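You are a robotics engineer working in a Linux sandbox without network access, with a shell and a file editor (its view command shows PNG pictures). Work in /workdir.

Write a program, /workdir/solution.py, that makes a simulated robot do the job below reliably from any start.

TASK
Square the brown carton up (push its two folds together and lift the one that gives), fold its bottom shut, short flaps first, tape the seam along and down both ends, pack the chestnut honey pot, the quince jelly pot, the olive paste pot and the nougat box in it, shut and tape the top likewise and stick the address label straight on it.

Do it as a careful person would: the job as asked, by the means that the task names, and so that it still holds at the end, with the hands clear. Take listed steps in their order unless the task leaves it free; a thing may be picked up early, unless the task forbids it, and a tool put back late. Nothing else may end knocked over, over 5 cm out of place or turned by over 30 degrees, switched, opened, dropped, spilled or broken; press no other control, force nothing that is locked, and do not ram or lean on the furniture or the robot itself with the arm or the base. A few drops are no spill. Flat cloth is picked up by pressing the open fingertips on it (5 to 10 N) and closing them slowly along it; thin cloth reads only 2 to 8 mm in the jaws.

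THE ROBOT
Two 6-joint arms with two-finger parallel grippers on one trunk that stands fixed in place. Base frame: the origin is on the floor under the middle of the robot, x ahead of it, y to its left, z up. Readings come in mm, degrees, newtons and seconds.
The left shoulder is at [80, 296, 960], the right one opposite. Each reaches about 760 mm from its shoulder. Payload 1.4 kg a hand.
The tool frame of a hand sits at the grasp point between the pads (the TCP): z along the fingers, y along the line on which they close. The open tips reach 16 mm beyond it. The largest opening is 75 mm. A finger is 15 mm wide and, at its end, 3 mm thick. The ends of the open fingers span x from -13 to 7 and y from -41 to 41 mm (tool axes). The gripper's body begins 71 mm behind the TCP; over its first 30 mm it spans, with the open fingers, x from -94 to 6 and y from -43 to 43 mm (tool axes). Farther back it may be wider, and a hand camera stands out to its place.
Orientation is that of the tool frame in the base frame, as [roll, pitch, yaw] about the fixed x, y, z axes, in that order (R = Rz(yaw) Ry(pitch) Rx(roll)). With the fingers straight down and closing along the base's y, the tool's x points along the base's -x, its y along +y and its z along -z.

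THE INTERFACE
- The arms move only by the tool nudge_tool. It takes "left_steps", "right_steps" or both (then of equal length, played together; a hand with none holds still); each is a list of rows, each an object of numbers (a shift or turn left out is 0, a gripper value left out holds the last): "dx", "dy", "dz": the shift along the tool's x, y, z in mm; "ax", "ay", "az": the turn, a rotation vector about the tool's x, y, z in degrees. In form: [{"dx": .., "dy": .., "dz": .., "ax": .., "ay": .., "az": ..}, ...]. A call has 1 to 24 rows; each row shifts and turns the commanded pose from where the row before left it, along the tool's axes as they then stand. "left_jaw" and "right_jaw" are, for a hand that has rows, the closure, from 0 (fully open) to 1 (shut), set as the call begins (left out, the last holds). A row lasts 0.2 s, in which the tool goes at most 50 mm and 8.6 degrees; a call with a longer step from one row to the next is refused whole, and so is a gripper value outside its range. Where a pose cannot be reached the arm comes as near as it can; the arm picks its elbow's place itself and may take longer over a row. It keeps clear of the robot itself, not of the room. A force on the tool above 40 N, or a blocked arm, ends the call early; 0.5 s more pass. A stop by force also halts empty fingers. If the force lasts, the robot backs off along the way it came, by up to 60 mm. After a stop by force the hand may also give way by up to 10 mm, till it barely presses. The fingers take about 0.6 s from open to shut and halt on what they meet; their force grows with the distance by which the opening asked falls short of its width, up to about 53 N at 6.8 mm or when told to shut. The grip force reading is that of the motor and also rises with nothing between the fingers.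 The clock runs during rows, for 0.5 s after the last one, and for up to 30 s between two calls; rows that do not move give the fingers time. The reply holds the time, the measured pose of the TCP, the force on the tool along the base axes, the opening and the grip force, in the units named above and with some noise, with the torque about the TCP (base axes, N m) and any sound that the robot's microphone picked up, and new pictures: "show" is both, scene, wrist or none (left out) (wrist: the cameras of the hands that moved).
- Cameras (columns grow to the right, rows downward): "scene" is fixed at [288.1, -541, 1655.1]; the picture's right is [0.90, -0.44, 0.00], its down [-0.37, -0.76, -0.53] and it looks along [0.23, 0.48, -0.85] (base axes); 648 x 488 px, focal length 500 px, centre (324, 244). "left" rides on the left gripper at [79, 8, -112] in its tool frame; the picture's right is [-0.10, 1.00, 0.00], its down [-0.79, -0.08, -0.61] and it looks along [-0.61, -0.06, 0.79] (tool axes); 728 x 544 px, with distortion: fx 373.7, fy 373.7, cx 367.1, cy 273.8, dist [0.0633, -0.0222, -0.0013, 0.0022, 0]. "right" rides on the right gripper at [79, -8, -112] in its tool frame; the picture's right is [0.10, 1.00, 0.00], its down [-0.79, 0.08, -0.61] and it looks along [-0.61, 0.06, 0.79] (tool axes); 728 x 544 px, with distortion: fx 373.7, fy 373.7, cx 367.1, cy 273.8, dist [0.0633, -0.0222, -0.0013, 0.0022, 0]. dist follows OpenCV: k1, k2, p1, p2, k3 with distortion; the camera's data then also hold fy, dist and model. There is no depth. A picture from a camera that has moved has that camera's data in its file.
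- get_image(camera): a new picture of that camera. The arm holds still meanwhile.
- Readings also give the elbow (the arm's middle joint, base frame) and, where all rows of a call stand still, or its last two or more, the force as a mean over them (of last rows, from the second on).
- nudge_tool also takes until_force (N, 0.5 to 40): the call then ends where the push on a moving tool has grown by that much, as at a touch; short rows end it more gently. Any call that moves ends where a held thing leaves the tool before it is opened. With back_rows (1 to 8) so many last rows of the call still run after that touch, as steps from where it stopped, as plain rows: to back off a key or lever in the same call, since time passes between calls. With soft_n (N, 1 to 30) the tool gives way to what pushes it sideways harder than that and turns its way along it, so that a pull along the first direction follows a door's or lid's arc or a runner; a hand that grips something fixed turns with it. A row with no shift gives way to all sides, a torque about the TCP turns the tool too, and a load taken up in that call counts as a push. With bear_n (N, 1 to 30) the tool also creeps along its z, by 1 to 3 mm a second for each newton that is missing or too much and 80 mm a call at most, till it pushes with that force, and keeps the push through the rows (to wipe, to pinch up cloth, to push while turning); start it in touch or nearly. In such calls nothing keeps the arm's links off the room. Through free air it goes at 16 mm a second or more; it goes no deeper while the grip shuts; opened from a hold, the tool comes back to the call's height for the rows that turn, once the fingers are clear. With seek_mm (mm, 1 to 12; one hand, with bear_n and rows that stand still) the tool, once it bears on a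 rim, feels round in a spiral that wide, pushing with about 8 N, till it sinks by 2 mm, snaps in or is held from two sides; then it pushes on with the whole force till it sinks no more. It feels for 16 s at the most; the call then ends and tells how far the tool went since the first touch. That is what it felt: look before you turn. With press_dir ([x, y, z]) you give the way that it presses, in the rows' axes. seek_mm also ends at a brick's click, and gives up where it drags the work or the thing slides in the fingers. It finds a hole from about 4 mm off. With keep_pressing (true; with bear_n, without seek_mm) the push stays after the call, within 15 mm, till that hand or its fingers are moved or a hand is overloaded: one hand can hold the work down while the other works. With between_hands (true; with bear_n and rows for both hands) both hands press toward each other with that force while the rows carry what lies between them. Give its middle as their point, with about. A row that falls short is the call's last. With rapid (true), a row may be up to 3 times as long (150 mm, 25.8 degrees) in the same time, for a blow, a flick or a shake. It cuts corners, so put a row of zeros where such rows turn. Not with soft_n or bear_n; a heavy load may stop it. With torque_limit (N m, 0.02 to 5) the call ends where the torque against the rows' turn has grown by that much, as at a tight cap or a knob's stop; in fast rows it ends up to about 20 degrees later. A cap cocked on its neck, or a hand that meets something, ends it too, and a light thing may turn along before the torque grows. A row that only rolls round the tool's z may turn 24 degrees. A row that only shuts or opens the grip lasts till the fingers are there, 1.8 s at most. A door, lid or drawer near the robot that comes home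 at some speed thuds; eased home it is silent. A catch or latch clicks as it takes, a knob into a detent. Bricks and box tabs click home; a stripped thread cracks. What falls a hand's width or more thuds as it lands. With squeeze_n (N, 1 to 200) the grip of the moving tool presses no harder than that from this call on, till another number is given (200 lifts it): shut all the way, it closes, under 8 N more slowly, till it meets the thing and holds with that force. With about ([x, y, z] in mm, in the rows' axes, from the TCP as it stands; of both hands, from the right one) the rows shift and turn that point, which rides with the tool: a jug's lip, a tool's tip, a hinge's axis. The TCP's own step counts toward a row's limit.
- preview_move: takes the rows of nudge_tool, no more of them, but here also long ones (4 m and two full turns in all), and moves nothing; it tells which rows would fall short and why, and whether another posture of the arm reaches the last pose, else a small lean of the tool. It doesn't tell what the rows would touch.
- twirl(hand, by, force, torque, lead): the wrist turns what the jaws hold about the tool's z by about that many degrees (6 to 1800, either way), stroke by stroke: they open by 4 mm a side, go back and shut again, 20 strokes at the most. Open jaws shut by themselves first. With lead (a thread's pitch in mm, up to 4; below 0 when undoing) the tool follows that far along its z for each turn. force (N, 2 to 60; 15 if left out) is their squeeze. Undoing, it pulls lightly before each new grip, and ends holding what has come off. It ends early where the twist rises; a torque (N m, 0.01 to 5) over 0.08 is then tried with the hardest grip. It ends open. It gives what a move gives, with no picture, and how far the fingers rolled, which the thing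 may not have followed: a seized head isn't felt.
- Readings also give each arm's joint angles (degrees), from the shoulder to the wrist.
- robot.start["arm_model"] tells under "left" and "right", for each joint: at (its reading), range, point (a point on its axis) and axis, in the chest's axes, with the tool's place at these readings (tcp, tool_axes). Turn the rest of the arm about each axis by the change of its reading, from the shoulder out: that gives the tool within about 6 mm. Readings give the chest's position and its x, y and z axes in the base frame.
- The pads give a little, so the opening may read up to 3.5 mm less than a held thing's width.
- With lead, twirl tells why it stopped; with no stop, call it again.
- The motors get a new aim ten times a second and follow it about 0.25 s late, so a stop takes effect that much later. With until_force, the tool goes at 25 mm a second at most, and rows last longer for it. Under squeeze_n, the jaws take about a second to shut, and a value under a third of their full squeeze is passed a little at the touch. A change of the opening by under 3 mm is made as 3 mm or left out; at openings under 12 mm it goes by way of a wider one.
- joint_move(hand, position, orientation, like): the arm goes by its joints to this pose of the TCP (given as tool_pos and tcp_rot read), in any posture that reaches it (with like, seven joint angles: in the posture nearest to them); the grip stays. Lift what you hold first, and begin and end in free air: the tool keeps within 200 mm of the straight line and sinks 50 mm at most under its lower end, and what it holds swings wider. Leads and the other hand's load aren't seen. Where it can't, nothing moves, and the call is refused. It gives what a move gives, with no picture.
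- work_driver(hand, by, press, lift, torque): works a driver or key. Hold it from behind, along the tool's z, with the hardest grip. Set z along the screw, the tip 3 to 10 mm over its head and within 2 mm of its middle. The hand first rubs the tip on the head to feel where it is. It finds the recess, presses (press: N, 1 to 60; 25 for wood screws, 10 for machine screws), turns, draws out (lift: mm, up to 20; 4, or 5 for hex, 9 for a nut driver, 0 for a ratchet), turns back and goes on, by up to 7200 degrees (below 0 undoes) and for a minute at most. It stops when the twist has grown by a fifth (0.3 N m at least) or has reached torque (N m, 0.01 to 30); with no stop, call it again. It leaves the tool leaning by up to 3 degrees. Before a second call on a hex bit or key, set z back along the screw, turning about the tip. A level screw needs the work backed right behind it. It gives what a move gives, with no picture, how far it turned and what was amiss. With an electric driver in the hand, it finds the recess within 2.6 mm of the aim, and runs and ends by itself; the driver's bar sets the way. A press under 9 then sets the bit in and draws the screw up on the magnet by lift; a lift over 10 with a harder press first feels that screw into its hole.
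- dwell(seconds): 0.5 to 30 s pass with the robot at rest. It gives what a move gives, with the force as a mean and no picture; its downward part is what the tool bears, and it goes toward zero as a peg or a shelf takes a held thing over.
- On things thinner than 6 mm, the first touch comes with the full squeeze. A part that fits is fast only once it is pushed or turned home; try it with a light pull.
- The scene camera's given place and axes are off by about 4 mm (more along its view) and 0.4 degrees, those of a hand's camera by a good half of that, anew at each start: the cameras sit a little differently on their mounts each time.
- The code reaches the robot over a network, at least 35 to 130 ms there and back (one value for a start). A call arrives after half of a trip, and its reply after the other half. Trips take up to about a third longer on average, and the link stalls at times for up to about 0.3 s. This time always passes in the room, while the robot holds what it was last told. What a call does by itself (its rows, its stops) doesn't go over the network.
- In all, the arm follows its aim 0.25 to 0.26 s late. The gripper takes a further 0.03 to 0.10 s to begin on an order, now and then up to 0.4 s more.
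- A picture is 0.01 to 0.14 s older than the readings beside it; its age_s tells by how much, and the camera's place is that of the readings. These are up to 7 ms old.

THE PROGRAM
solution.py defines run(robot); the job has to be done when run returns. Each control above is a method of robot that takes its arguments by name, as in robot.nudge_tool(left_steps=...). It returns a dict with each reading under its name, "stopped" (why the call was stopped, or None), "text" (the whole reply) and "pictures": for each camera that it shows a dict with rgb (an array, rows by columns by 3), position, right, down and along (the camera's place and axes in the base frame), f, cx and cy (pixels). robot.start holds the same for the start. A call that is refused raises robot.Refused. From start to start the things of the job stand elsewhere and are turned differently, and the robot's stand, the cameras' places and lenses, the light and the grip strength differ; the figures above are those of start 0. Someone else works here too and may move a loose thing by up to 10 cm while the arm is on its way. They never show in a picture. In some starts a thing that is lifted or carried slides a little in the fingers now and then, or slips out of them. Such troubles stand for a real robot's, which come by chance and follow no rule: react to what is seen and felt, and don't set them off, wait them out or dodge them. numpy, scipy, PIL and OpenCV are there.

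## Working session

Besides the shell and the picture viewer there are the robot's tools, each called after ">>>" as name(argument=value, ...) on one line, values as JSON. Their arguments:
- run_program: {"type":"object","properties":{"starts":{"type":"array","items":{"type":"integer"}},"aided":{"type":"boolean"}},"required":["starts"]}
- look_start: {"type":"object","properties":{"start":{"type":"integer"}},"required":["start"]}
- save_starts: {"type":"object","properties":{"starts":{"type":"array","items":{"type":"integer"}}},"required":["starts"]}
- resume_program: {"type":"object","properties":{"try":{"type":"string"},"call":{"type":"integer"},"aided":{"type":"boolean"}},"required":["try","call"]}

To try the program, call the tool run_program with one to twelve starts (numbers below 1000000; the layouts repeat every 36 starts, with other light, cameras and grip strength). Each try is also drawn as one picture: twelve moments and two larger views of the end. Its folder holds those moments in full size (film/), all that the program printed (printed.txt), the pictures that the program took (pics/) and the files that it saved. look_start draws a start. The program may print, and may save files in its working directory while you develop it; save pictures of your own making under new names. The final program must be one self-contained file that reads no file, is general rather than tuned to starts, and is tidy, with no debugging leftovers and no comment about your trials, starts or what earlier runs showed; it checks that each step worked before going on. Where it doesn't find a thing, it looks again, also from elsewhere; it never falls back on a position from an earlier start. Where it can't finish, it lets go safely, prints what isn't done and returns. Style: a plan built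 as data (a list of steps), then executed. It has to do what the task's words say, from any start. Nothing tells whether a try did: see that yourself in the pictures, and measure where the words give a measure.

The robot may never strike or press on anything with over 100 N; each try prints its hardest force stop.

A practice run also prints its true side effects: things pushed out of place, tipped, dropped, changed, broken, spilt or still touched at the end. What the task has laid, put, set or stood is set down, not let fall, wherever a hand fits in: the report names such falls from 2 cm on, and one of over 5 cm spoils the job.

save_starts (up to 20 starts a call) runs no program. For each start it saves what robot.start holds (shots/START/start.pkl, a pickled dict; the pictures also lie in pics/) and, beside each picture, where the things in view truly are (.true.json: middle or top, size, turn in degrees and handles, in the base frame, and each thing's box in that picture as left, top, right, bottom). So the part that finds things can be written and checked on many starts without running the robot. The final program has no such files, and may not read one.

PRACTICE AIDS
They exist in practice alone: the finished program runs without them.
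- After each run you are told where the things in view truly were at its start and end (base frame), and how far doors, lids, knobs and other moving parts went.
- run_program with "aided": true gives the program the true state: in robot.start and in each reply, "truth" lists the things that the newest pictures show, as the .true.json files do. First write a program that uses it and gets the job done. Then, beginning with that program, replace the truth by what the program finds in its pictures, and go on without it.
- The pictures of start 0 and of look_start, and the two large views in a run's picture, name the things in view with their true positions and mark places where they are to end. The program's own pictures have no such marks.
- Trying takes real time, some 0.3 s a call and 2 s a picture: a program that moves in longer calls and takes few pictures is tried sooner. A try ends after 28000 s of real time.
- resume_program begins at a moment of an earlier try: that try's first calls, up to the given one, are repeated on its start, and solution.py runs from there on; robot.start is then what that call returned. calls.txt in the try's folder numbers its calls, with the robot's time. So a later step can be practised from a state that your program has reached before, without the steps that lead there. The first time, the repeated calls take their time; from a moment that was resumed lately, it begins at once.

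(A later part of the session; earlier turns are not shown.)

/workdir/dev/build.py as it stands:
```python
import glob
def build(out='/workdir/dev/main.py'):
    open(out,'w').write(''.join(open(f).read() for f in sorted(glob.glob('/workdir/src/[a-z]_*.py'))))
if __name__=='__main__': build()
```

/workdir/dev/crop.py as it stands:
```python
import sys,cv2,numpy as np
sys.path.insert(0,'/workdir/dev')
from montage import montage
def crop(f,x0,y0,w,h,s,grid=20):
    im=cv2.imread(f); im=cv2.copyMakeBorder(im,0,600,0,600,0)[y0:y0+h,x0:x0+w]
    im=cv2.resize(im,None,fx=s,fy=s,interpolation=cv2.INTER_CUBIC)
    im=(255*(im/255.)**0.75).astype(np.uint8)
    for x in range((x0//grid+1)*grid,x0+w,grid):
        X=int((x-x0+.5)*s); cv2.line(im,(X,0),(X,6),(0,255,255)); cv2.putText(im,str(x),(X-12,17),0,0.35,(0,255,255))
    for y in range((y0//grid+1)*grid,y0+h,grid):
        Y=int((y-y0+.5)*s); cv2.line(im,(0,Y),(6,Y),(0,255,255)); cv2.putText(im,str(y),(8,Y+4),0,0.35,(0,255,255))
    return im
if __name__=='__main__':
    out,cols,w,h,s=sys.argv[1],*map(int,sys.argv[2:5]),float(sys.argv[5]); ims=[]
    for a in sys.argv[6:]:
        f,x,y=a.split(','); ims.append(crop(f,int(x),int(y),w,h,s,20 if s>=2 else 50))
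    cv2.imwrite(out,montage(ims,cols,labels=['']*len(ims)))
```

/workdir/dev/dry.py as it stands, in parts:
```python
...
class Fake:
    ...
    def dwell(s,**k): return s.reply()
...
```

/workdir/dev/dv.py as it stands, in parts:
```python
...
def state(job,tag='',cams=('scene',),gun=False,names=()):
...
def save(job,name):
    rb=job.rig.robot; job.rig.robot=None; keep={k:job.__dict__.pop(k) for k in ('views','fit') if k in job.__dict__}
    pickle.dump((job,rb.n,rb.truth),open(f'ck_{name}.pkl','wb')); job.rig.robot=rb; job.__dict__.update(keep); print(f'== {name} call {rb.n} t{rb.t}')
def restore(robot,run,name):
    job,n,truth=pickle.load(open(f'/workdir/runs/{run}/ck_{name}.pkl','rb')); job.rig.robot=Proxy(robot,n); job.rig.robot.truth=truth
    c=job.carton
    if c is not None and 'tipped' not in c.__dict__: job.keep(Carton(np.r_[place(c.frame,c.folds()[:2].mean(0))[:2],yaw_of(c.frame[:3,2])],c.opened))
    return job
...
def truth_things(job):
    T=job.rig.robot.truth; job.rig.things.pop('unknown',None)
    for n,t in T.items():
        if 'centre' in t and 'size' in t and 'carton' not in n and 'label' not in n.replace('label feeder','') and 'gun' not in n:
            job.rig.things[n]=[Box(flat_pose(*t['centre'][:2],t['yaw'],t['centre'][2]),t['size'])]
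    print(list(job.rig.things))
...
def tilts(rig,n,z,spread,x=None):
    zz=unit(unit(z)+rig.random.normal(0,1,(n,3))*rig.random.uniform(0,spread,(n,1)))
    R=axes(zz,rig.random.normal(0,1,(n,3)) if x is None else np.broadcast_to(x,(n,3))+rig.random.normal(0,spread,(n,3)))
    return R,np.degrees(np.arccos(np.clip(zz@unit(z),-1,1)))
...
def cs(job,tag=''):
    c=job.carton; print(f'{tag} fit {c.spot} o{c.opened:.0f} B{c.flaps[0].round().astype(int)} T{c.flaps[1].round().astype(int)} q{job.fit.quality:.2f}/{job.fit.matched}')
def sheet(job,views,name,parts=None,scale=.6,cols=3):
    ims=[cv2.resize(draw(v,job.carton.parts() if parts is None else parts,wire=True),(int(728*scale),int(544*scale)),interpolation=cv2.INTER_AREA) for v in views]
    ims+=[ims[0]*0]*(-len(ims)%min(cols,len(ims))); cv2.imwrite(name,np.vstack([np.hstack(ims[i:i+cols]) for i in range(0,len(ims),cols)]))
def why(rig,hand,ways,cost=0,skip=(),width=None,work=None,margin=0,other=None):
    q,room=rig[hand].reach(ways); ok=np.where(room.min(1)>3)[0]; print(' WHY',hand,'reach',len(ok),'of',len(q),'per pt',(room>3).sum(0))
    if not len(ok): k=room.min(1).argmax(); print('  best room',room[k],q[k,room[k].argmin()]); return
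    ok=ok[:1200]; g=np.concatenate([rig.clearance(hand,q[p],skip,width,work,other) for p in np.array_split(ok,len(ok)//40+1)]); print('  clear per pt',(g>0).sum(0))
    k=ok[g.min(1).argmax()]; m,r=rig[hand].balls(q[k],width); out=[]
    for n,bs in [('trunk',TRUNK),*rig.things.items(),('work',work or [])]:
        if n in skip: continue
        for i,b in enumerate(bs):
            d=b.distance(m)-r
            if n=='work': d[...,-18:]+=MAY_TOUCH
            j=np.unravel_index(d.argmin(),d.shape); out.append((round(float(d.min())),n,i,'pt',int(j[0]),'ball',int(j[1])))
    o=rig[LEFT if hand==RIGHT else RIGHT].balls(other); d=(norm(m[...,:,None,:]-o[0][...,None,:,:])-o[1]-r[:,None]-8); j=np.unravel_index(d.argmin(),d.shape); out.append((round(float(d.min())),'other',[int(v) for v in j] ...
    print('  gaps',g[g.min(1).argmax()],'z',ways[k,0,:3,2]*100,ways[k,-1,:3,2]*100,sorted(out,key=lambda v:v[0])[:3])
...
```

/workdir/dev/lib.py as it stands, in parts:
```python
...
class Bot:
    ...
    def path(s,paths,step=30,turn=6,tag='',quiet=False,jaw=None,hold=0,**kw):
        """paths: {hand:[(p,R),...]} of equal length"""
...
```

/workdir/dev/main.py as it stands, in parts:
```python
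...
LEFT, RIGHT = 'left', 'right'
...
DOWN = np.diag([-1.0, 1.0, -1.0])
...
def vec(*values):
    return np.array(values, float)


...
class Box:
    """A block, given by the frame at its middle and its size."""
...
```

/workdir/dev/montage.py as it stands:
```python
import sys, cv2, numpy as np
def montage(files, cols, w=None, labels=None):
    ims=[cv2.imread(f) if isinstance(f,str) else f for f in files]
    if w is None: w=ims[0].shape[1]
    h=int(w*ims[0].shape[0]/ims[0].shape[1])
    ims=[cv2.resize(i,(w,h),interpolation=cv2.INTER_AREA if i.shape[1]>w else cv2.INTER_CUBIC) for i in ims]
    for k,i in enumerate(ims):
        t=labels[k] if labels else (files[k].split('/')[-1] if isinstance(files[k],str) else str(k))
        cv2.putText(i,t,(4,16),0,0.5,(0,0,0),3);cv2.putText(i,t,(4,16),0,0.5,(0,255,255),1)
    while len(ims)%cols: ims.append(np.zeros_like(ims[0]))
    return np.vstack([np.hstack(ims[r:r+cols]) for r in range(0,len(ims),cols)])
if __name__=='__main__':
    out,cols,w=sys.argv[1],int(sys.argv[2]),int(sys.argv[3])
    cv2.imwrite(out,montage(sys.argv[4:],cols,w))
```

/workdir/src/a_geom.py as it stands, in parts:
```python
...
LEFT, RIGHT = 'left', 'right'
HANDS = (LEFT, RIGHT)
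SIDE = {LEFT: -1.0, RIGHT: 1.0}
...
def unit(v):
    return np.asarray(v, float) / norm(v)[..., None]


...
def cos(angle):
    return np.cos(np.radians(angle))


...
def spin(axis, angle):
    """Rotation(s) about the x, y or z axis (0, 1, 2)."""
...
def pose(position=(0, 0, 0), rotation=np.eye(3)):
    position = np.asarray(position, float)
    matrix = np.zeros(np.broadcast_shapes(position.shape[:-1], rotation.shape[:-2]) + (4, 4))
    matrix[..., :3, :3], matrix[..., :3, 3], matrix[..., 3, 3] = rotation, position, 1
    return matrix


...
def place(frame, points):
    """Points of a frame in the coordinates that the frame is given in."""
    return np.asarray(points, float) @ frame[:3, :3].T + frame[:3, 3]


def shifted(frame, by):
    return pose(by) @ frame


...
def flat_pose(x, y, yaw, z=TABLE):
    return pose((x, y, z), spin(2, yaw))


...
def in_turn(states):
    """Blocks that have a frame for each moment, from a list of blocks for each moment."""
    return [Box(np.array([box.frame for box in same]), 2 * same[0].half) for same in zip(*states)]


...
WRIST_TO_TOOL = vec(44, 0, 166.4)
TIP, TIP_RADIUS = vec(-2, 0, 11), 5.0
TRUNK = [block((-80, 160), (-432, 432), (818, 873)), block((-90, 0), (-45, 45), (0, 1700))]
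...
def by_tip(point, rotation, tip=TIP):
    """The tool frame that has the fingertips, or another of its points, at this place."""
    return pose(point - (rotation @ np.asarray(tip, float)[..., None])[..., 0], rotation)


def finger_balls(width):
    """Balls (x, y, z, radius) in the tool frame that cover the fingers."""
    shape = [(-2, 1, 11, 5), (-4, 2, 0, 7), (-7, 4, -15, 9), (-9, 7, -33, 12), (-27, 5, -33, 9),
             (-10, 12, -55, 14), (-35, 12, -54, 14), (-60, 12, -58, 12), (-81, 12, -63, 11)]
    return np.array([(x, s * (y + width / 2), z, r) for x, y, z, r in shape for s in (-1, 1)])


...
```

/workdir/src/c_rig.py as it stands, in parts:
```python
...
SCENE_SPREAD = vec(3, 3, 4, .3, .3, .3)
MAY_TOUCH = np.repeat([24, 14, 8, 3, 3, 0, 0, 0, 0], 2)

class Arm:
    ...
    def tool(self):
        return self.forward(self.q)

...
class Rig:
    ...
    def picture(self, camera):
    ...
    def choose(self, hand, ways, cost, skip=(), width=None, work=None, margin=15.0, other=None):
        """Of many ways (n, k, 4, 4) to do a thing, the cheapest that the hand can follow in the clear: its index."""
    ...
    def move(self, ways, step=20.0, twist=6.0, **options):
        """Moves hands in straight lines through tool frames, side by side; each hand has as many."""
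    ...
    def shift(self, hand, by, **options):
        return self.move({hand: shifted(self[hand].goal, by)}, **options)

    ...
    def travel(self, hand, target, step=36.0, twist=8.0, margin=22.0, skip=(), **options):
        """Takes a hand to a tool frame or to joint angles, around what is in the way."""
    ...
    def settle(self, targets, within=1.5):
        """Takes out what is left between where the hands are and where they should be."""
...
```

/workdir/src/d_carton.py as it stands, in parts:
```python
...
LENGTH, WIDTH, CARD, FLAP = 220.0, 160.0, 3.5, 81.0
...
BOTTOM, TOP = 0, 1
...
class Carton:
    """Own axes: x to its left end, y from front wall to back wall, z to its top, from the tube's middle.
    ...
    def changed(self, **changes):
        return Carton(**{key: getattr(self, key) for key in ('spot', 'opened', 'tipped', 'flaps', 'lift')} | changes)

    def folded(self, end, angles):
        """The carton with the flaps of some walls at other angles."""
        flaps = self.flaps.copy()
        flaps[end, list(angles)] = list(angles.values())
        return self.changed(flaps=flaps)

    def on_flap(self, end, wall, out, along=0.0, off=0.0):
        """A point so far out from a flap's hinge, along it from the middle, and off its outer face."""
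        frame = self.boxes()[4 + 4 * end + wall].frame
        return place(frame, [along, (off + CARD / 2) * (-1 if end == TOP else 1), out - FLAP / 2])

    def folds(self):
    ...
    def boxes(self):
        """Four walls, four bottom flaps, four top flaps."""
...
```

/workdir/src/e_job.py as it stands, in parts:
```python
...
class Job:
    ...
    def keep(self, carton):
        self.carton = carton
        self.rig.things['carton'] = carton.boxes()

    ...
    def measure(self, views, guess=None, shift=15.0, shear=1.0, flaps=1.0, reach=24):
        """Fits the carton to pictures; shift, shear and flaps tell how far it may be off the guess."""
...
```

>>> resume_program(try="037_start5", call=161, aided=true)

```text
start 5: the program ran to its end; ended at 286 s after 25 calls; force stops 0; side effects: none; picture: runs/039_start5/film.png
truly, at the start (base frame, mm): brown carton middle [368.0, -72.0, 722.0], turned -85.0 degrees; chestnut honey pot middle [424.0, 147.0, 753.0], turned -100.0 degrees; brown carton inside top [324.0, -76.0, 803.0], turned -85.0 degrees; quince jelly pot middle [435.0, 317.0, 753.0], turned -91.0 degrees; olive paste pot middle [496.0, 233.0, 753.0], turned 62.0 degrees; nougat box middle [328.0, 273.0, 755.0], turned -130.0 degrees; address label middle [591.0, 113.0, 795.0], turned -116.0 degrees; brown carton left bottom flap middle [279.0, -49.0, 728.0], turned to 0.0 degrees (shut 90.0, open 0.0); brown carton front bottom flap middle [277.0, -79.0, 722.0], turned to 0.0 degrees (shut 90.0, open 0.0); brown carton left wall middle [366.0, -42.0, 728.0], turned to 2.0 degrees (shut 90.0, open 0.0); brown carton left top flap middle [453.0, -35.0, 728.0], turned to 0.0 degrees (shut 90.0, open 0.0); brown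 carton back bottom flap middle [290.0, -239.0, 731.0], turned to 0.0 degrees (shut 90.0, open 0.0); brown carton front top flap middle [459.0, -65.0, 722.0], turned to 0.0 degrees (shut 90.0, open 0.0); brown carton back wall middle [381.0, -232.0, 731.0], turned to 178.0 degrees (shut 90.0, open 0.0); brown carton right bottom flap middle [296.0, -269.0, 725.0], turned to -0.0 degrees (shut 90.0, open 0.0); brown carton right wall middle [383.0, -262.0, 725.0], turned to 2.0 degrees (shut 90.0, open 0.0)
truly, at the end (base frame, mm): brown carton middle [502.0, -133.0, 851.0], turned 82.0 degrees; chestnut honey pot middle [423.0, 150.0, 753.0], turned -101.0 degrees; brown carton inside top [422.0, -121.0, 896.0], turned 82.0 degrees; quince jelly pot middle [435.0, 317.0, 753.0], turned -91.0 degrees; olive paste pot middle [496.0, 233.0, 753.0], turned 62.0 degrees; nougat box middle [328.0, 273.0, 755.0], turned -130.0 degrees; address label middle [601.0, 128.0, 795.0], turned -119.0 degrees; brown carton left bottom flap middle [410.0, -211.0, 939.0], turned to -0.6 degrees (shut 90.0, open 0.0); brown carton back bottom flap middle [352.0, -67.0, 943.0], turned to -1.1 degrees (shut 90.0, open 0.0); brown carton front bottom flap middle [502.0, -132.0, 943.0], turned to 1.3 degrees (shut 90.0, open 0.0); brown carton left wall middle [411.0, -210.0, 851.0], turned to 74.4 degrees (shut 90.0, open 0.0); brown carton back wall middle [352.0, -67.0, 851.0], turned to 105.6 degrees (shut 90.0, open 0.0); brown carton right bottom flap middle [443.0, 8.0, 939.0], turned to 3.9 degrees (shut 90.0, open 0.0); brown carton right wall middle [444.0, 11.0, 851.0], turned to 74.4 degrees (shut 90.0, open 0.0); brown carton left top flap middle [413.0, -205.0, 764.0],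 turned to 8.6 degrees (shut 90.0, open 0.0); brown carton back top flap middle [349.0, -67.0, 760.0], turned to -4.8 degrees (shut 90.0, open 0.0)
truly, parts that move: brown carton left bottom flap turns from 90 (shut) to 0 (open) degrees: 0 at the start, -0.9 to 1.1 on the way, -0.6 at the end; brown carton front bottom flap turns from 90 (shut) to 0 (open) degrees: 0 at the start, 0 to 1.6 on the way, 1.3 at the end; brown carton left wall turns from 90 (shut) to 0 (open) degrees: 2 at the start, 2 to 89.3 on the way, 74.4 at the end; brown carton left top flap turns from 90 (shut) to 0 (open) degrees: 0 at the start, 0 to 8.6 on the way, 8.6 at the end; brown carton back bottom flap turns from 90 (shut) to 0 (open) degrees: 0 at the start, -4.2 to 0 on the way, -1.1 at the end; brown carton front top flap turns from 90 (shut) to 0 (open) degrees: 0 at the start, -1.1 to 0.5 on the way, -0.4 at the end; brown carton back wall turns from 90 (shut) to 0 (open) degrees: 178 at the start, 90.7 to 178 on the way, 105.6 at the end; brown carton right bottom flap turns from 90 (shut) to 0 (open) degrees: -0 at the start, -0 to 5.4 on the way, 3.9 at the end
['carton', 'chestnut honey pot', 'quince jelly pot', 'olive paste pot', 'nougat box', 'label feeder', 'gun']
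[710.6 -30.8 720. ] [ 704.1 -433.8  720. ]
 fit [440.2 -23.6  -8.9] o51 B[0 0 0 1] T[ 0  0 -1  1] q1.00/75
== lying call 164 t245.1
3 1 1110.7288157279836 -61.77835865302242 -22.5855252707184 -162.24604075833324 [  7.8   3.5 167.8 -32.1  67.   37.1] [ 76.   34.6  93.3  64.1 150.3 -75. ]
1 507 29.542763602742706 60.40506100366565 27.453381579977318 -165.1737205035394 [  63.9   30.7  138.7  -34.   107.4 -103.8] [ 38.1 -11.6 133.8  19.8 140.1  43.7]
at r p[340.4  36.5 808.3] lag[-0.9  1.8  0.6] [-0.2 -0.1  0.6] F[-0.5 -1.7  0.7] w30.4 q[  64   31  139  -34  108 -104]
shut r p[341.2  36.4 808.6] lag[-1.7  2.   0.3] [0.1 0.2 0.3] F[-0.4 -0.4 -0.4] w2.9 q[  64   31  139  -34  107 -104]
 #171 | bB-1 fB1 lB0 rB4 lw50 bT-5 fT-1 lT4 rT-0
up r p[341.4  36.7 867.3] lag[-1.2 -0.8  0.4] [-0.4  0.3 -0. ] F[-0.1  0.1 -2.6] w2.9 q[  64   18  137  -20  107 -104]
down r p[340.5  34.8 853.3] lag[-0.3  1.  -0.6] [ 0.6  0.  -0.1] F[-0.4 -0.2  2.5] w2.9 q[  64   20  138  -22  107 -104]
up r p[340.5  35.3 866.2] lag[-0.3  0.6  1.5] [ 0.1  0.3 -0.1] F[-0.3  0.1 -3.5] w2.9 q[  64   18  137  -20  107 -104]
 #175 | bB-3 fB1 lB1 rB4 lw66 bT-5 fT-1 lT8
== lifted call 175 t262.0
turned r p[ 375.7 -197.5  996.7] lag[4.  0.  2.8] [ 0.3 -1.5 -0.3] F[-0.7 -0.4  1.3] w2.9 q[ 38 -14 126  32 139  44]
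 #178 | bB-4 fB1 lB-1 rB4 C[501, -132, 885] y80 t88 lw77 bT-5 fT-0 lT9
set r p[ 379.1 -198.2  959.7] lag[ 0.6  0.7 -0.2] [ 0.3 -0.3 -0. ] F[-0.9  1.   2.6] w2.9 q[ 38 -12 134  20 140  44]
 #180 | bB-4 fB1 lB-1 rB4 C[503, -132, 853] y82 t90 lw74 bT-5 fT-0 lT9
up #186 | bB-1 fB1 lB-1 rB4 C[502, -133, 851] y82 t90 lw74 bT-5 lT9
 fit [ 404.6 -133.3 -174.2] o60 B[ 0  1 -1  0] T[ 0  0 -1  1] q0.44/38
== standing call 186 t285.5
```

```bash
cd /workdir; grep -n "press\|shift\|tilt\|touch" runs/022_start5/solution.py | head -8 | cut -c1-220; cat > solution.py <<'E'
import sys; sys.path.insert(0,'/workdir/dev')
from dv import *
def run(robot):
    job=restore(robot,'021_start5','survey'); rig=job.rig; truth_things(job); rig.things['gun']=[Box(flat_pose(481,-507,15,749),(307,135,58))]
    h=RIGHT; sg=1; last=None
    def where():
        rig.picture('scene'); rig.picture(h); T=rig.robot.fresh; T=rig.robot.truth
        return np.array(T['brown carton back wall']['centre'][:2])
    for name,R in (('vert',DOWN),('yz15',spin(0,15)@DOWN),('yz35',spin(0,35)@DOWN),('xz+15',spin(1,-15)@DOWN),('xz+35',spin(1,-35)@DOWN),('xz-25',spin(1,25)@DOWN),('vert',DOWN)):
        p=vec(385,-205,732.6+5); T=by_tip(p,R)
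        rig.travel(h,shifted(T,Z*25),jaws={h:0},margin=10); rig.move({h:shifted(T,-Z*8)},step=6); a=where(); p0=rig[h].tool[:3,3]; f0=rig[h].force
        rig.shift(h,X*sg*30,step=6); b=where(); print(name,'x_tool',R[:,0].round(2)*100,'carton',b-a,'hand',rig[h].tool[:3,3]-p0,f0,rig[h].force); sg=-sg
        rig.shift(h,Z*30)
E
python dev/dry.py 2>&1 | grep -v '^ *[~^]\|File\|Traceback' | tail -2
```

```text
6:    R,c=tilts(rig,3000,-Z,.5)
10:    rig.travel(LEFT,W[0],jaws={LEFT:0}); rig.move({LEFT:shifted(W[1],Z*7)}); print(rig.touch({LEFT:-Z},20)); rep(job,LEFT,'touch'); print('tip',place(rig[LEFT].tool,TIP))
12:    rig.shift(LEFT,t*72,step=10); rep(job,LEFT,'drag')
19:    for tilt in (40,35,30,25,20):
21:        z=t*sin(tilt)-Z*cos(tilt); up=t*cos(tilt)+Z*sin(tilt)
23:        print(tilt,sg,end=' '); check(job,RIGHT,T,skip=('table','carton'),w=40)
vert x_tool [-100.    0.    0.] carton [0. 0.] hand [30. -0.  0.] [0 0 0] [0 0 0]
DRY OK 0.3
```

>>> resume_program(try="021_start5", call=43, aided=true)

```text
start 5: the program ran to its end; ended at 121 s after 56 calls; force stops 1, the hardest at 51 N; side effects: none; picture: runs/040_start5/film.png
truly, at the start (base frame, mm): brown carton middle [368.0, -72.0, 722.0], turned -85.0 degrees; chestnut honey pot middle [424.0, 147.0, 753.0], turned -100.0 degrees; brown carton inside top [324.0, -76.0, 803.0], turned -85.0 degrees; quince jelly pot middle [435.0, 317.0, 753.0], turned -91.0 degrees; olive paste pot middle [496.0, 233.0, 753.0], turned 62.0 degrees; nougat box middle [328.0, 273.0, 755.0], turned -130.0 degrees; address label middle [591.0, 113.0, 795.0], turned -116.0 degrees; brown carton left bottom flap middle [279.0, -49.0, 728.0], turned to 0.0 degrees (shut 90.0, open 0.0); brown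 carton front bottom flap middle [277.0, -79.0, 722.0], turned to 0.0 degrees (shut 90.0, open 0.0); brown carton left wall middle [366.0, -42.0, 728.0], turned to 2.0 degrees (shut 90.0, open 0.0); brown carton left top flap middle [453.0, -35.0, 728.0], turned to 0.0 degrees (shut 90.0, open 0.0); brown carton back bottom flap middle [290.0, -239.0, 731.0], turned to 0.0 degrees (shut 90.0, open 0.0); brown carton front top flap middle [459.0, -65.0, 722.0], turned to 0.0 degrees (shut 90.0, open 0.0); brown carton back wall middle [381.0, -232.0, 731.0], turned to 178.0 degrees (shut 90.0, open 0.0); brown carton right bottom flap middle [296.0, -269.0, 725.0], turned to -0.0 degrees (shut 90.0, open 0.0); brown carton right wall middle [383.0, -262.0, 725.0], turned to 2.0 degrees (shut 90.0, open 0.0)
truly, at the end (base frame, mm): brown carton middle [376.0, -72.0, 722.0], turned -75.0 degrees; chestnut honey pot middle [424.0, 147.0, 753.0], turned -100.0 degrees; brown carton inside top [333.0, -83.0, 803.0], turned -75.0 degrees; quince jelly pot middle [435.0, 317.0, 753.0], turned -91.0 degrees; olive paste pot middle [496.0, 233.0, 753.0], turned 62.0 degrees; nougat box middle [328.0, 273.0, 755.0], turned -130.0 degrees; address label middle [591.0, 113.0, 795.0], turned -116.0 degrees; brown carton back wall middle [416.0, -227.0, 731.0], turned to 178.0 degrees (shut 90.0, open 0.0); brown carton right wall middle [424.0, -256.0, 725.0], turned to 2.0 degrees (shut 90.0, open 0.0); brown carton back top flap middle [504.0, -204.0, 731.0], turned to 0.0 degrees (shut 90.0, open 0.0); brown carton back bottom flap middle [328.0, -250.0, 731.0], turned to 0.2 degrees (shut 90.0, open 0.0); brown carton right bottom flap middle [339.0, -278.0, 725.0], turned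 to 0.2 degrees (shut 90.0, open 0.0); brown carton front top flap middle [464.0, -49.0, 722.0], turned to 0.0 degrees (shut 90.0, open 0.0); brown carton left wall middle [368.0, -43.0, 728.0], turned to 2.0 degrees (shut 90.0, open 0.0); brown carton front bottom flap middle [287.0, -95.0, 722.0], turned to 0.1 degrees (shut 90.0, open 0.0); brown carton left top flap middle [453.0, -21.0, 728.0], turned to 0.1 degrees (shut 90.0, open 0.0)
truly, parts that move: brown carton left bottom flap turns from 90 (shut) to 0 (open) degrees: 0 at the start, 0 to 0.1 on the way, 0.1 at the end; brown carton front bottom flap turns from 90 (shut) to 0 (open) degrees: 0 at the start, 0 to 0.1 on the way, 0.1 at the end; brown carton left wall turns from 90 (shut) to 0 (open) degrees: 2 at the start, 2 to 2 on the way, 2 at the end; brown carton left top flap turns from 90 (shut) to 0 (open) degrees: 0 at the start, 0 to 0.1 on the way, 0.1 at the end; brown carton back bottom flap turns from 90 (shut) to 0 (open) degrees: 0 at the start, 0 to 0.2 on the way, 0.2 at the end; brown carton front top flap turns from 90 (shut) to 0 (open) degrees: 0 at the start, 0 to 0 on the way, 0 at the end; brown carton back wall turns from 90 (shut) to 0 (open) degrees: 178 at the start, 178 to 178 on the way, 178 at the end; brown carton right bottom flap turns from 90 (shut) to 0 (open) degrees: -0 at the start, -0 to 0.2 on the way, 0.2 at the end
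['carton', 'chestnut honey pot', 'quince jelly pot', 'olive paste pot', 'nougat box', 'label feeder']
vert x_tool [-100.    0.    0.] carton [15.  0.] hand [17.5 -1.1  0.8] [-2.1 -1.3 11.9] [-6.6 -0.7  6.9]
yz15 x_tool [-100.    0.    0.] carton [-1.  1.] hand [-8.1  1.7 -0.9] [-1.1 -1.7  9.8] [ 5.9 -3.9 14.8]
yz35 x_tool [-100.    0.    0.] carton [25.  3.] hand [26.3  1.9  0. ] [-2.5 -2.7  8.8] [-4.8 -0.2  4.1]
xz+15 x_tool [-97.   0. -26.] carton [0. 0.] hand [-4.7  2.   0.8] [-4.8 -2.5 23.7] [ 2.5 -1.8 11.3]
  STOP#77 stopped in row 6 (right hand): the force on the tool passed its limit at 51 N (the readings are from after the
xz+35 x_tool [-82.   0. -57.] carton [23.  2.] hand [26.2 -1.1 -0.8] [1.5 1.5 0.7] [-4.6  0.2  7.1]
xz-25 x_tool [-91.   0.  42.] carton [-36.  -4.] hand [-35.2  -1.4   1.3] [ 1.2 -0.5 11.4] [5.8 0.5 7.5]
vert x_tool [-100.    0.    0.] carton [3. 0.] hand [ 7.2 -1.7  0.6] [-2.6 -1.5 14.4] [-7.5  0.  10.2]
```

```bash
cd /workdir; cat > solution.py <<'E'
import sys; sys.path.insert(0,'/workdir/dev')
from dv import *
def run(robot):
    job=restore(robot,'021_start5','survey'); rig=job.rig; truth_things(job); rig.things['gun']=[Box(flat_pose(481,-507,15,749),(307,135,58))]
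    h=RIGHT
    def where():
        rig.picture('scene'); T=rig.robot.truth
        return np.array(T['brown carton back wall']['centre'][:2])
    def probe(name,R,p):
        T=by_tip(p,R); rig.travel(h,shifted(T,Z*25),jaws={h:0},margin=10); rig.move({h:shifted(T,Z*10)},step=6); o=[]
        for k in range(14):
            rig.shift(h,-Z*1.5); a=rig[h]; o.append((round(float(a.tool[2,3]),1),round(float(a.force[2]))))
            if a.force[2]>9: break
        print(name,'z_tool',rig[h].tool[:3,2]*100,'x',rig[h].tool[:3,0]*100,o[-5:])
    for name,R in (('vert',DOWN),('xz+20',spin(1,-20)@DOWN),('xz+40',spin(1,-40)@DOWN),('xz-20',spin(1,20)@DOWN),('xz-40',spin(2,180)@spin(1,40)@DOWN),('yz35',spin(0,35)@DOWN),('yz55',spin(0,55)@DOWN)):
        try: probe(name,R,vec(385,-205,737.6)); rig.shift(h,Z*30)
        except Trouble as e: print(name,e)
    probe('end',spin(0,35)@DOWN,vec(365,-50,735)); a=where(); p0=rig[h].tool[:3,3]
    rig.shift(h,X*35,step=6); print('carton',where()-a,'hand',rig[h].tool[:3,3]-p0,rig[h].force); rig.shift(h,Z*30)
E
python dev/dry.py 2>&1 | grep -v '^ *[~^]\|File\|Traceback' | cut -c1-80| tail -8
```

```text
xz+40 z_tool [ 64.3  -0.  -76.6] x [-76.6  -0.  -64.3] [(739.7, 0), (738.2, 0), 
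xz-20 z_tool [-34.2  -0.  -94. ] x [-94.    0.   34.2] [(743.6, 0), (742.1, 0), 
xz-40 the right hand does not reach [ 379. -205.  772.]
yz35 z_tool [ -0.   57.4 -81.9] x [-100.    0.    0.] [(741.6, 0), (740.1, 0), (
yz55 z_tool [ -0.   81.9 -57.4] x [-100.   -0.    0.] [(738.9, 0), (737.4, 0), (
end z_tool [ -0.   57.4 -81.9] x [-100.    0.    0.] [(739.0, 0), (737.5, 0), (7
carton [0. 0.] hand [35. -0. -0.] [0 0 0]
DRY OK 0.2
```

>>> resume_program(try="021_start5", call=43, aided=true)

```text
start 5: the program ran to its end; ended at 172 s after 107 calls; force stops 0; side effects: none; picture: runs/041_start5/film.png
truly, at the start (base frame, mm): brown carton middle [368.0, -72.0, 722.0], turned -85.0 degrees; chestnut honey pot middle [424.0, 147.0, 753.0], turned -100.0 degrees; brown carton inside top [324.0, -76.0, 803.0], turned -85.0 degrees; quince jelly pot middle [435.0, 317.0, 753.0], turned -91.0 degrees; olive paste pot middle [496.0, 233.0, 753.0], turned 62.0 degrees; nougat box middle [328.0, 273.0, 755.0], turned -130.0 degrees; address label middle [591.0, 113.0, 795.0], turned -116.0 degrees; brown carton left bottom flap middle [279.0, -49.0, 728.0], turned to 0.0 degrees (shut 90.0, open 0.0); brown carton front bottom flap middle [277.0, -79.0, 722.0], turned to 0.0 degrees (shut 90.0, open 0.0); brown carton left wall middle [366.0, -42.0, 728.0], turned to 2.0 degrees (shut 90.0, open 0.0); brown carton left top flap middle [453.0, -35.0, 728.0], turned to 0.0 degrees (shut 90.0, open 0.0); brown carton back bottom flap middle [290.0, -239.0, 731.0], turned to 0.0 degrees (shut 90.0, open 0.0); brown carton front top flap middle [459.0, -65.0, 722.0], turned to 0.0 degrees (shut 90.0, open 0.0); brown carton back wall middle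 [381.0, -232.0, 731.0], turned to 178.0 degrees (shut 90.0, open 0.0); brown carton right bottom flap middle [296.0, -269.0, 725.0], turned to -0.0 degrees (shut 90.0, open 0.0); brown carton right wall middle [383.0, -262.0, 725.0], turned to 2.0 degrees (shut 90.0, open 0.0)
truly, at the end (base frame, mm): brown carton middle [400.0, -64.0, 722.0], turned -97.0 degrees; chestnut honey pot middle [424.0, 147.0, 753.0], turned -100.0 degrees; brown carton inside top [355.0, -59.0, 803.0], turned -97.0 degrees; quince jelly pot middle [435.0, 317.0, 753.0], turned -91.0 degrees; olive paste pot middle [496.0, 233.0, 753.0], turned 62.0 degrees; nougat box middle [328.0, 273.0, 755.0], turned -130.0 degrees; address label middle [591.0, 113.0, 795.0], turned -116.0 degrees; brown carton left wall middle [403.0, -34.0, 728.0], turned to 2.0 degrees (shut 90.0, open 0.0); brown carton left top flap middle [490.0, -44.0, 728.0], turned to 0.1 degrees (shut 90.0, open 0.0); brown carton left bottom flap middle [316.0, -24.0, 728.0], turned to 0.1 degrees (shut 90.0, open 0.0); brown carton front top flap middle [490.0, -75.0, 722.0], turned to 0.0 degrees (shut 90.0, open 0.0); brown carton front bottom flap middle [309.0, -53.0, 722.0], turned to 0.0 degrees (shut 90.0, open 0.0); brown carton back wall middle [381.0, -223.0, 731.0], turned to 178.0 degrees (shut 90.0, open 0.0); brown carton back top flap middle [472.0, -234.0, 731.0], turned to 0.0 degrees (shut 90.0, open 0.0); brown carton back bottom flap middle [290.0, -212.0, 731.0], turned to 0.0 degrees (shut 90.0, open 0.0); brown carton right wall middle [378.0, -253.0, 725.0], turned to 2.0 degrees (shut 90.0, open 0.0)
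truly, parts that move: brown carton left bottom flap turns from 90 (shut) to 0 (open) degrees: 0 at the start, 0 to 0.1 on the way, 0.1 at the end; brown carton front bottom flap turns from 90 (shut) to 0 (open) degrees: 0 at the start, 0 to 0 on the way, 0 at the end; brown carton left wall turns from 90 (shut) to 0 (open) degrees: 2 at the start, 2 to 2 on the way, 2 at the end; brown carton left top flap turns from 90 (shut) to 0 (open) degrees: 0 at the start, 0 to 0.1 on the way, 0.1 at the end; brown carton back bottom flap turns from 90 (shut) to 0 (open) degrees: 0 at the start, 0 to 0 on the way, 0 at the end; brown carton front top flap turns from 90 (shut) to 0 (open) degrees: 0 at the start, 0 to 0 on the way, 0 at the end; brown carton back wall turns from 90 (shut) to 0 (open) degrees: 178 at the start, 178 to 178 on the way, 178 at the end; brown carton right bottom flap turns from 90 (shut) to 0 (open) degrees: -0 at the start, -0 to -0 on the way, 0 at the end
['carton', 'chestnut honey pot', 'quince jelly pot', 'olive paste pot', 'nougat box', 'label feeder']
vert z_tool [  -0.3    0.  -100. ] x [-100.    -1.     0.3] [(747.0, 3), (746.0, 4), (745.5, 8), (745.4, 9), (745.0, 12)]
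xz+20 z_tool [ 33.6   0.4 -94.2] x [-94.2  -0.9 -33.6] [(751.2, 3), (748.5, 2), (748.4, 3), (747.1, 8), (746.6, 11)]
xz+40 z_tool [ 64.7   0.1 -76.3] x [-76.3  -0.9 -64.7] [(749.8, 2), (748.5, 2), (747.3, 3), (747.0, 6), (746.5, 10)]
xz-20 z_tool [-34.4  -0.7 -93.9] x [-93.9   0.5  34.4] [(748.3, 2), (747.9, 3), (747.1, 6), (746.9, 8), (746.5, 10)]
xz-40 the right hand does not reach [ 379. -205.  772.]
yz35 z_tool [ -0.4  58.8 -80.9] x [-100.     0.8    1.1] [(744.0, 5), (743.8, 4), (743.3, 7), (743.0, 8), (742.8, 9)]
yz55 z_tool [  0.2  83.  -55.8] x [-100.     0.8    0.8] [(741.3, 4), (740.7, 3), (740.1, 4), (739.9, 6), (739.6, 6)]
end z_tool [ -1.5  58.9 -80.8] x [-100.    -1.1    1.1] [(742.8, 2), (741.7, 4), (741.3, 6), (741.1, 7), (740.6, 9)]
carton [-2.  7.] hand [36.4  4.1  0.1] [-3.9  1.3  4.6]
```

```bash
cd /workdir; P=runs/038_start5/pics; F=($(ls $P/*scene.png)); python dev/crop.py v/a.png 2 300 270 2.0 ${F[0]},130,90 ${F[3]},130,90 ${F[6]},130,90 ${F[9]},130,90
```

```text
(no output)
```

View /workdir/v/a.png

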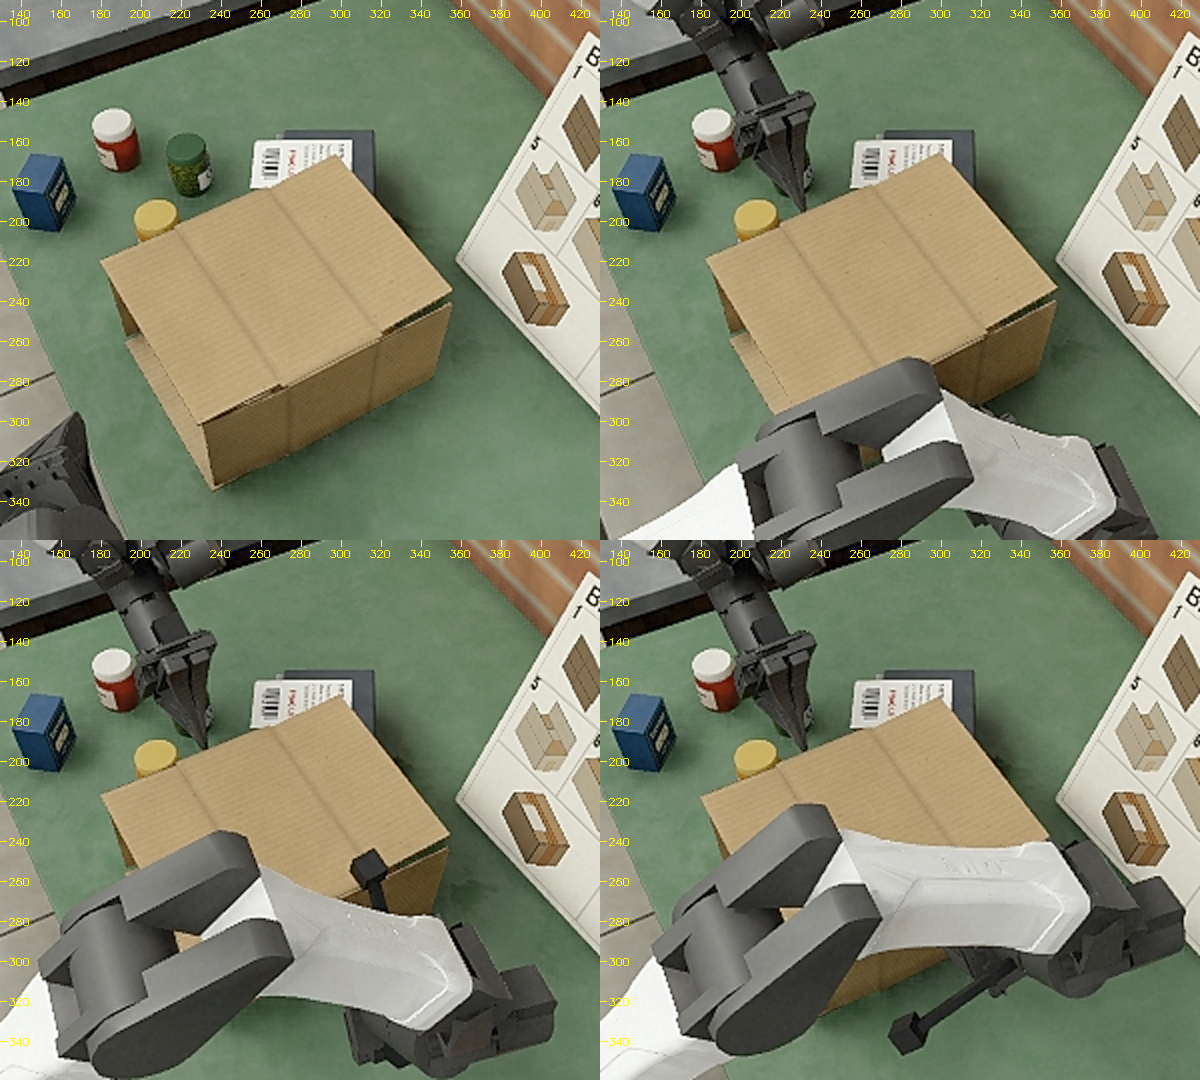

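```bash
cd /workdir; python - <<'E'
def sub(f,a,b):
    s=open(f).read(); assert s.count(a)==1,(f,a,s.count(a)); open(f,'w').write(s.replace(a,b))
sub('src/a_geom.py','TIP, TIP_RADIUS = vec(-2, 0, 11), 5.0','TIP, TIP_HALF = vec(0, 0, 14), vec(7.5, 1.5, 2)')
sub('src/a_geom.py','''def finger_balls(width):''','''def touching(point, normal, rotation, width=0.0):
    """The tool frame whose fingertips just touch a face at this point; the normal points out of the face."""
    stand_off = np.abs((normal[..., None, :] @ rotation)[..., 0, :]) @ (TIP_HALF + width / 2 * Y)
    return by_tip(point + normal * stand_off[..., None], rotation)


def finger_balls(width):''')
sub('src/a_geom.py','shape = [(-2, 1, 11, 5), (-4, 2, 0, 7),','shape = [(4, 1, 12, 4.5), (-4, 1, 12, 4.5), (-2, 2, 0, 8),')
sub('src/c_rig.py','[24, 14, 8, 3, 3, 0, 0, 0, 0]','[24, 24, 14, 8, 3, 3, 0, 0, 0, 0]')
sub('src/d_carton.py','''    def on_flap(self, end, wall, out, along=0.0, off=0.0):
        """A point so far out from a flap's hinge, along it from the middle, and off its outer face."""
        frame = self.boxes()[4 + 4 * end + wall].frame
        return place(frame, [along, (off + CARD / 2) * (-1 if end == TOP else 1), out - FLAP / 2])
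''','''    def on_flap(self, end, wall, out, along=0.0):
        """A point on a flap's outer face, so far out from its hinge and along it from the middle; and the normal."""
        frame, outer = self.boxes()[4 + 4 * end + wall].frame, -1 if end == TOP else 1
        return place(frame, [along, outer * CARD / 2, out - FLAP / 2]), outer * frame[:3, 1]

    def wall_toward(self, direction):
        folds = self.folds()
        return int(np.argmax(unit(np.cross(np.roll(folds, -1, 0) - folds, Z)) @ self.frame[:3, :3].T @ direction))
''')
sub('dev/dv.py','d[...,-18:]','d[...,-20:]')
E
python dev/build.py; cat > solution.py <<'E'
import sys; sys.path.insert(0,'/workdir/dev')
from dv import *
def run(robot):
    job=restore(robot,'039_start5','standing'); rig=job.rig
    job.keep(Carton((421,-123,172),74,90))
    vs=[rig.picture(RIGHT),rig.picture('scene')]; job.measure(vs,shear=8,flaps=3,reach=24); cs(job); sheet(job,vs,'a.png'); save(job,'standing')
    c=job.carton; wall={h:c.wall_toward(-SIDE[h]*Y) for h in HANDS}; n=4000
    seq=((c.opened,0),(c.opened,0),(c.opened,0),(82,8),(88,18),(90,30),(90,45),(90,60),(90,75),(90,90),(90,105),(90,120))
    def st(o,a): return c.changed(opened=o,spot=c.spot+np.r_[c.left[:2]*80*(cos(o)-cos(c.opened)),0]).folded(BOTTOM,{1:a,3:a})
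    states=[st(*s) for s in seq]; print(states[0].frame[:3,3],states[-1].frame[:3,3]); work=in_turn([s.boxes() for s in states]); W={}
    for h in HANDS:
        p,nn=map(np.array,zip(*[s.on_flap(BOTTOM,wall[h],62) for s in states])); p[0]+=nn[0]*25+Z*20; p[1]+=nn[1]*10
        R,a0=tilts(rig,n,-nn[-1]*0-nn[5]*[1,1,0]*.75-Z,.35); O=touching(p,nn,R[:,None])
        rig.things['half']=[Box(pose(c.frame[:3,3]+Z*200+Y*SIDE[h]*105,c.frame[:3,:3]),(200,400,300))]
        W[h]=O[rig.choose(h,O,.3*a0,('carton','other'),0,work)]; print(h,rig.chosen,W[h][0,:3,2]*100,W[h][0,:3,0]*100); del rig.things['half']
    for h in HANDS: rig.travel(h,W[h][0],jaws={h:0},margin=15)
    rig.move({h:W[h][1] for h in HANDS}); rig.settle({h:W[h][1] for h in HANDS})
    for k in range(2,len(seq)):
        rig.move({h:W[h][k] for h in HANDS},step=6)
        if k>2: print(seq[k],rig[LEFT].force,rig[RIGHT].force,end=''); state(job)
        if k==9: save(job,'short90')
    rig.robot.dwell(seconds=8); rig.move({h:[W[h][k] for k in (9,7,5,3,0)] for h in HANDS},step=10); state(job,'free'); job.keep(states[9]); save(job,'shorts')
    rig.robot.dwell(seconds=20); state(job,'later')
E
python dev/dry.py 2>&1 | grep -v '^ *[~^]\|File\|Traceback\|\[0 0 0\]' | cut -c1-180| tail -8
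```

```text
 fit [ 421. -123.  172.] o74 B[0 0 0 0] T[0 0 0 0] q1.00/100
== standing call 188 t0
[ 424.1 -101.2  851.5] [ 424.1 -101.2  851.5]
left [14.8 17.4  1.5] [ -1.6 -59.3 -80.5] [ -5.3  80.4 -59.2]
right [14.1 16.3  0. ] [  7.7  54.  -83.8] [-17.4 -82.  -54.5]
DRY OK 0.4
```

>>> resume_program(try="039_start5", call=186, aided=true)

```text
start 5: the program ran to its end; ended at 341 s after 31 calls; force stops 0; side effects: none; picture: runs/042_start5/film.png
truly, at the start (base frame, mm): brown carton middle [368.0, -72.0, 722.0], turned -85.0 degrees; chestnut honey pot middle [424.0, 147.0, 753.0], turned -100.0 degrees; brown carton inside top [324.0, -76.0, 803.0], turned -85.0 degrees; quince jelly pot middle [435.0, 317.0, 753.0], turned -91.0 degrees; olive paste pot middle [496.0, 233.0, 753.0], turned 62.0 degrees; nougat box middle [328.0, 273.0, 755.0], turned -130.0 degrees; address label middle [591.0, 113.0, 795.0], turned -116.0 degrees; brown carton left bottom flap middle [279.0, -49.0, 728.0], turned to 0.0 degrees (shut 90.0, open 0.0); brown carton front bottom flap middle [277.0, -79.0, 722.0], turned to 0.0 degrees (shut 90.0, open 0.0); brown carton left wall middle [366.0, -42.0, 728.0], turned to 2.0 degrees (shut 90.0, open 0.0); brown carton left top flap middle [453.0, -35.0, 728.0], turned to 0.0 degrees (shut 90.0, open 0.0); brown carton back bottom flap middle [290.0, -239.0, 731.0], turned to 0.0 degrees (shut 90.0, open 0.0); brown carton front top flap middle [459.0, -65.0, 722.0], turned to 0.0 degrees (shut 90.0, open 0.0); brown carton back wall middle [381.0, -232.0, 731.0], turned to 178.0 degrees (shut 90.0, open 0.0); brown carton right bottom flap middle [296.0, -269.0, 725.0], turned to -0.0 degrees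 (shut 90.0, open 0.0); brown carton right wall middle [383.0, -262.0, 725.0], turned to 2.0 degrees (shut 90.0, open 0.0)
truly, at the end (base frame, mm): brown carton middle [507.0, -117.0, 851.0], turned 120.0 degrees; chestnut honey pot middle [423.0, 150.0, 753.0], turned -101.0 degrees; brown carton inside top [436.0, -158.0, 896.0], turned 120.0 degrees; quince jelly pot middle [435.0, 317.0, 753.0], turned -91.0 degrees; olive paste pot middle [496.0, 233.0, 753.0], turned 62.0 degrees; nougat box middle [328.0, 273.0, 755.0], turned -130.0 degrees; address label middle [601.0, 128.0, 795.0], turned -119.0 degrees; brown carton right bottom flap middle [373.0, 0.0, 939.0], turned to 4.7 degrees (shut 90.0, open 0.0); brown carton left bottom flap middle [483.0, -191.0, 939.0], turned to 1.5 degrees (shut 90.0, open 0.0); brown carton right wall middle [374.0, 3.0, 851.0], turned to 42.5 degrees (shut 90.0, open 0.0); brown carton left wall middle [483.0, -191.0, 851.0], turned to 42.5 degrees (shut 90.0, open 0.0); brown carton back bottom flap middle [350.0, -72.0, 943.0], turned to -1.8 degrees (shut 90.0, open 0.0); brown carton front bottom flap middle [507.0, -117.0, 943.0], turned to -0.8 degrees (shut 90.0, open 0.0); brown carton back wall middle [351.0, -71.0, 851.0], turned to 137.5 degrees (shut 90.0, open 0.0); brown carton right top flap middle [375.0, 3.0, 764.0], turned to -0.0 degrees (shut 90.0, open 0.0); brown carton left top flap middle [484.0, -188.0, 764.0], turned to 5.8 degrees (shut 90.0, open 0.0)
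truly, parts that move: brown carton left bottom flap turns from 90 (shut) to 0 (open) degrees: 0 at the start, -0.9 to 12.3 on the way, 1.5 at the end; brown carton front bottom flap turns from 90 (shut) to 0 (open) degrees: 0 at the start, -14.3 to 1.3 on the way, -0.8 at the end; brown carton left wall turns from 90 (shut) to 0 (open) degrees: 2 at the start, 2 to 83.6 on the way, 42.5 at the end; brown carton left top flap turns from 90 (shut) to 0 (open) degrees: 0 at the start, 0 to 8.7 on the way, 5.8 at the end; brown carton back bottom flap turns from 90 (shut) to 0 (open) degrees: 0 at the start, -13.7 to 0 on the way, -1.8 at the end; brown carton front top flap turns from 90 (shut) to 0 (open) degrees: 0 at the start, -1.1 to 0 on the way, -0.4 at the end; brown carton back wall turns from 90 (shut) to 0 (open) degrees: 178 at the start, 96.4 to 178 on the way, 137.5 at the end; brown carton right bottom flap turns from 90 (shut) to 0 (open) degrees: -0 at the start, -0 to 13.2 on the way, 4.7 at the end
 fit [ 420.4 -122.1  172.1] o74 B[0 0 0 3] T[-1  7 -5  0] q0.94/120
== standing call 188 t0
[423.5 -99.8 851.5] [423.5 -99.8 851.5]
left [13.9 17.5  1.2] [ -3.4 -57.9 -81.5] [ 17.1  80.  -57.5]
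right [14.3 16.3  0. ] [  7.6  54.  -83.8] [-17.4 -82.  -54.5]
(82, 8) [ 4.  -0.4  1.9] [-3.4  0.  -2.5] #196 | bB-1 fB1 lB3 rB6 C[504, -126, 851] y82 t90 lw74 lT9 rT-0
(88, 18) [-4.4  3.8 -1.1] [-0.1 -1.1  1.5] #198 | bB-1 fB1 lB4 rB9 C[512, -118, 851] y97 t90 lw67 lT9 rT-0
(90, 30) [-4.4  5.2 -1.9] [-0.3 -2.6  2.4] #200 | bB-3 fB-1 lB5 rB9 C[507, -118, 851] y109 t90 lw53 lT9 rT-0
(90, 45) [-5.6  5.6  0.5] [-0.9 -2.1  5.9] #202 | bB-4 fB-3 lB6 rB8 C[492, -117, 851] y118 t90 lw40 lT8 rT-0
(90, 60) [0.8 3.9 7.4] [-0.5 -2.8  3. ] #204 | bB-6 fB-5 lB7 rB8 C[492, -130, 851] y120 t90 lw30 lT7 rT-0
(90, 75) [-1.2  4.5  6.7] [-3.4 -3.8  3.7] #206 | bB-7 fB-6 lB7 rB8 C[496, -139, 851] y122 t90 lw23 lT7 rT-0
(90, 90) [-1.1  5.7  8.4] [ 0.3 -4.5  5.9] #208 | bB-9 fB-8 lB9 rB10 C[495, -143, 851] y123 t90 lw19 lT6 rT-0
== short90 call 208 t304.8
(90, 105) [-0.8  6.  10.3] [ 0.  -3.6  8.3] #210 | bB-12 fB-11 lB12 rB13 C[494, -145, 851] y123 t90 lw16 lT6 rT-0
(90, 120) [-3.9  7.9 18.6] [-0.1 -5.2 18.8] #212 | bB-14 fB-14 lB12 rB12 C[491, -148, 851] y124 t92 lw12 bT-15 rT-0
free #215 | bB-2 fB-1 lB2 rB5 C[507, -117, 851] y120 t90 lw42 lT6 rT-0
== shorts call 215 t320.4
later #217 | bB-2 fB-1 lB2 rB5 C[507, -117, 851] y120 t90 lw42 lT6 rT-0
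```

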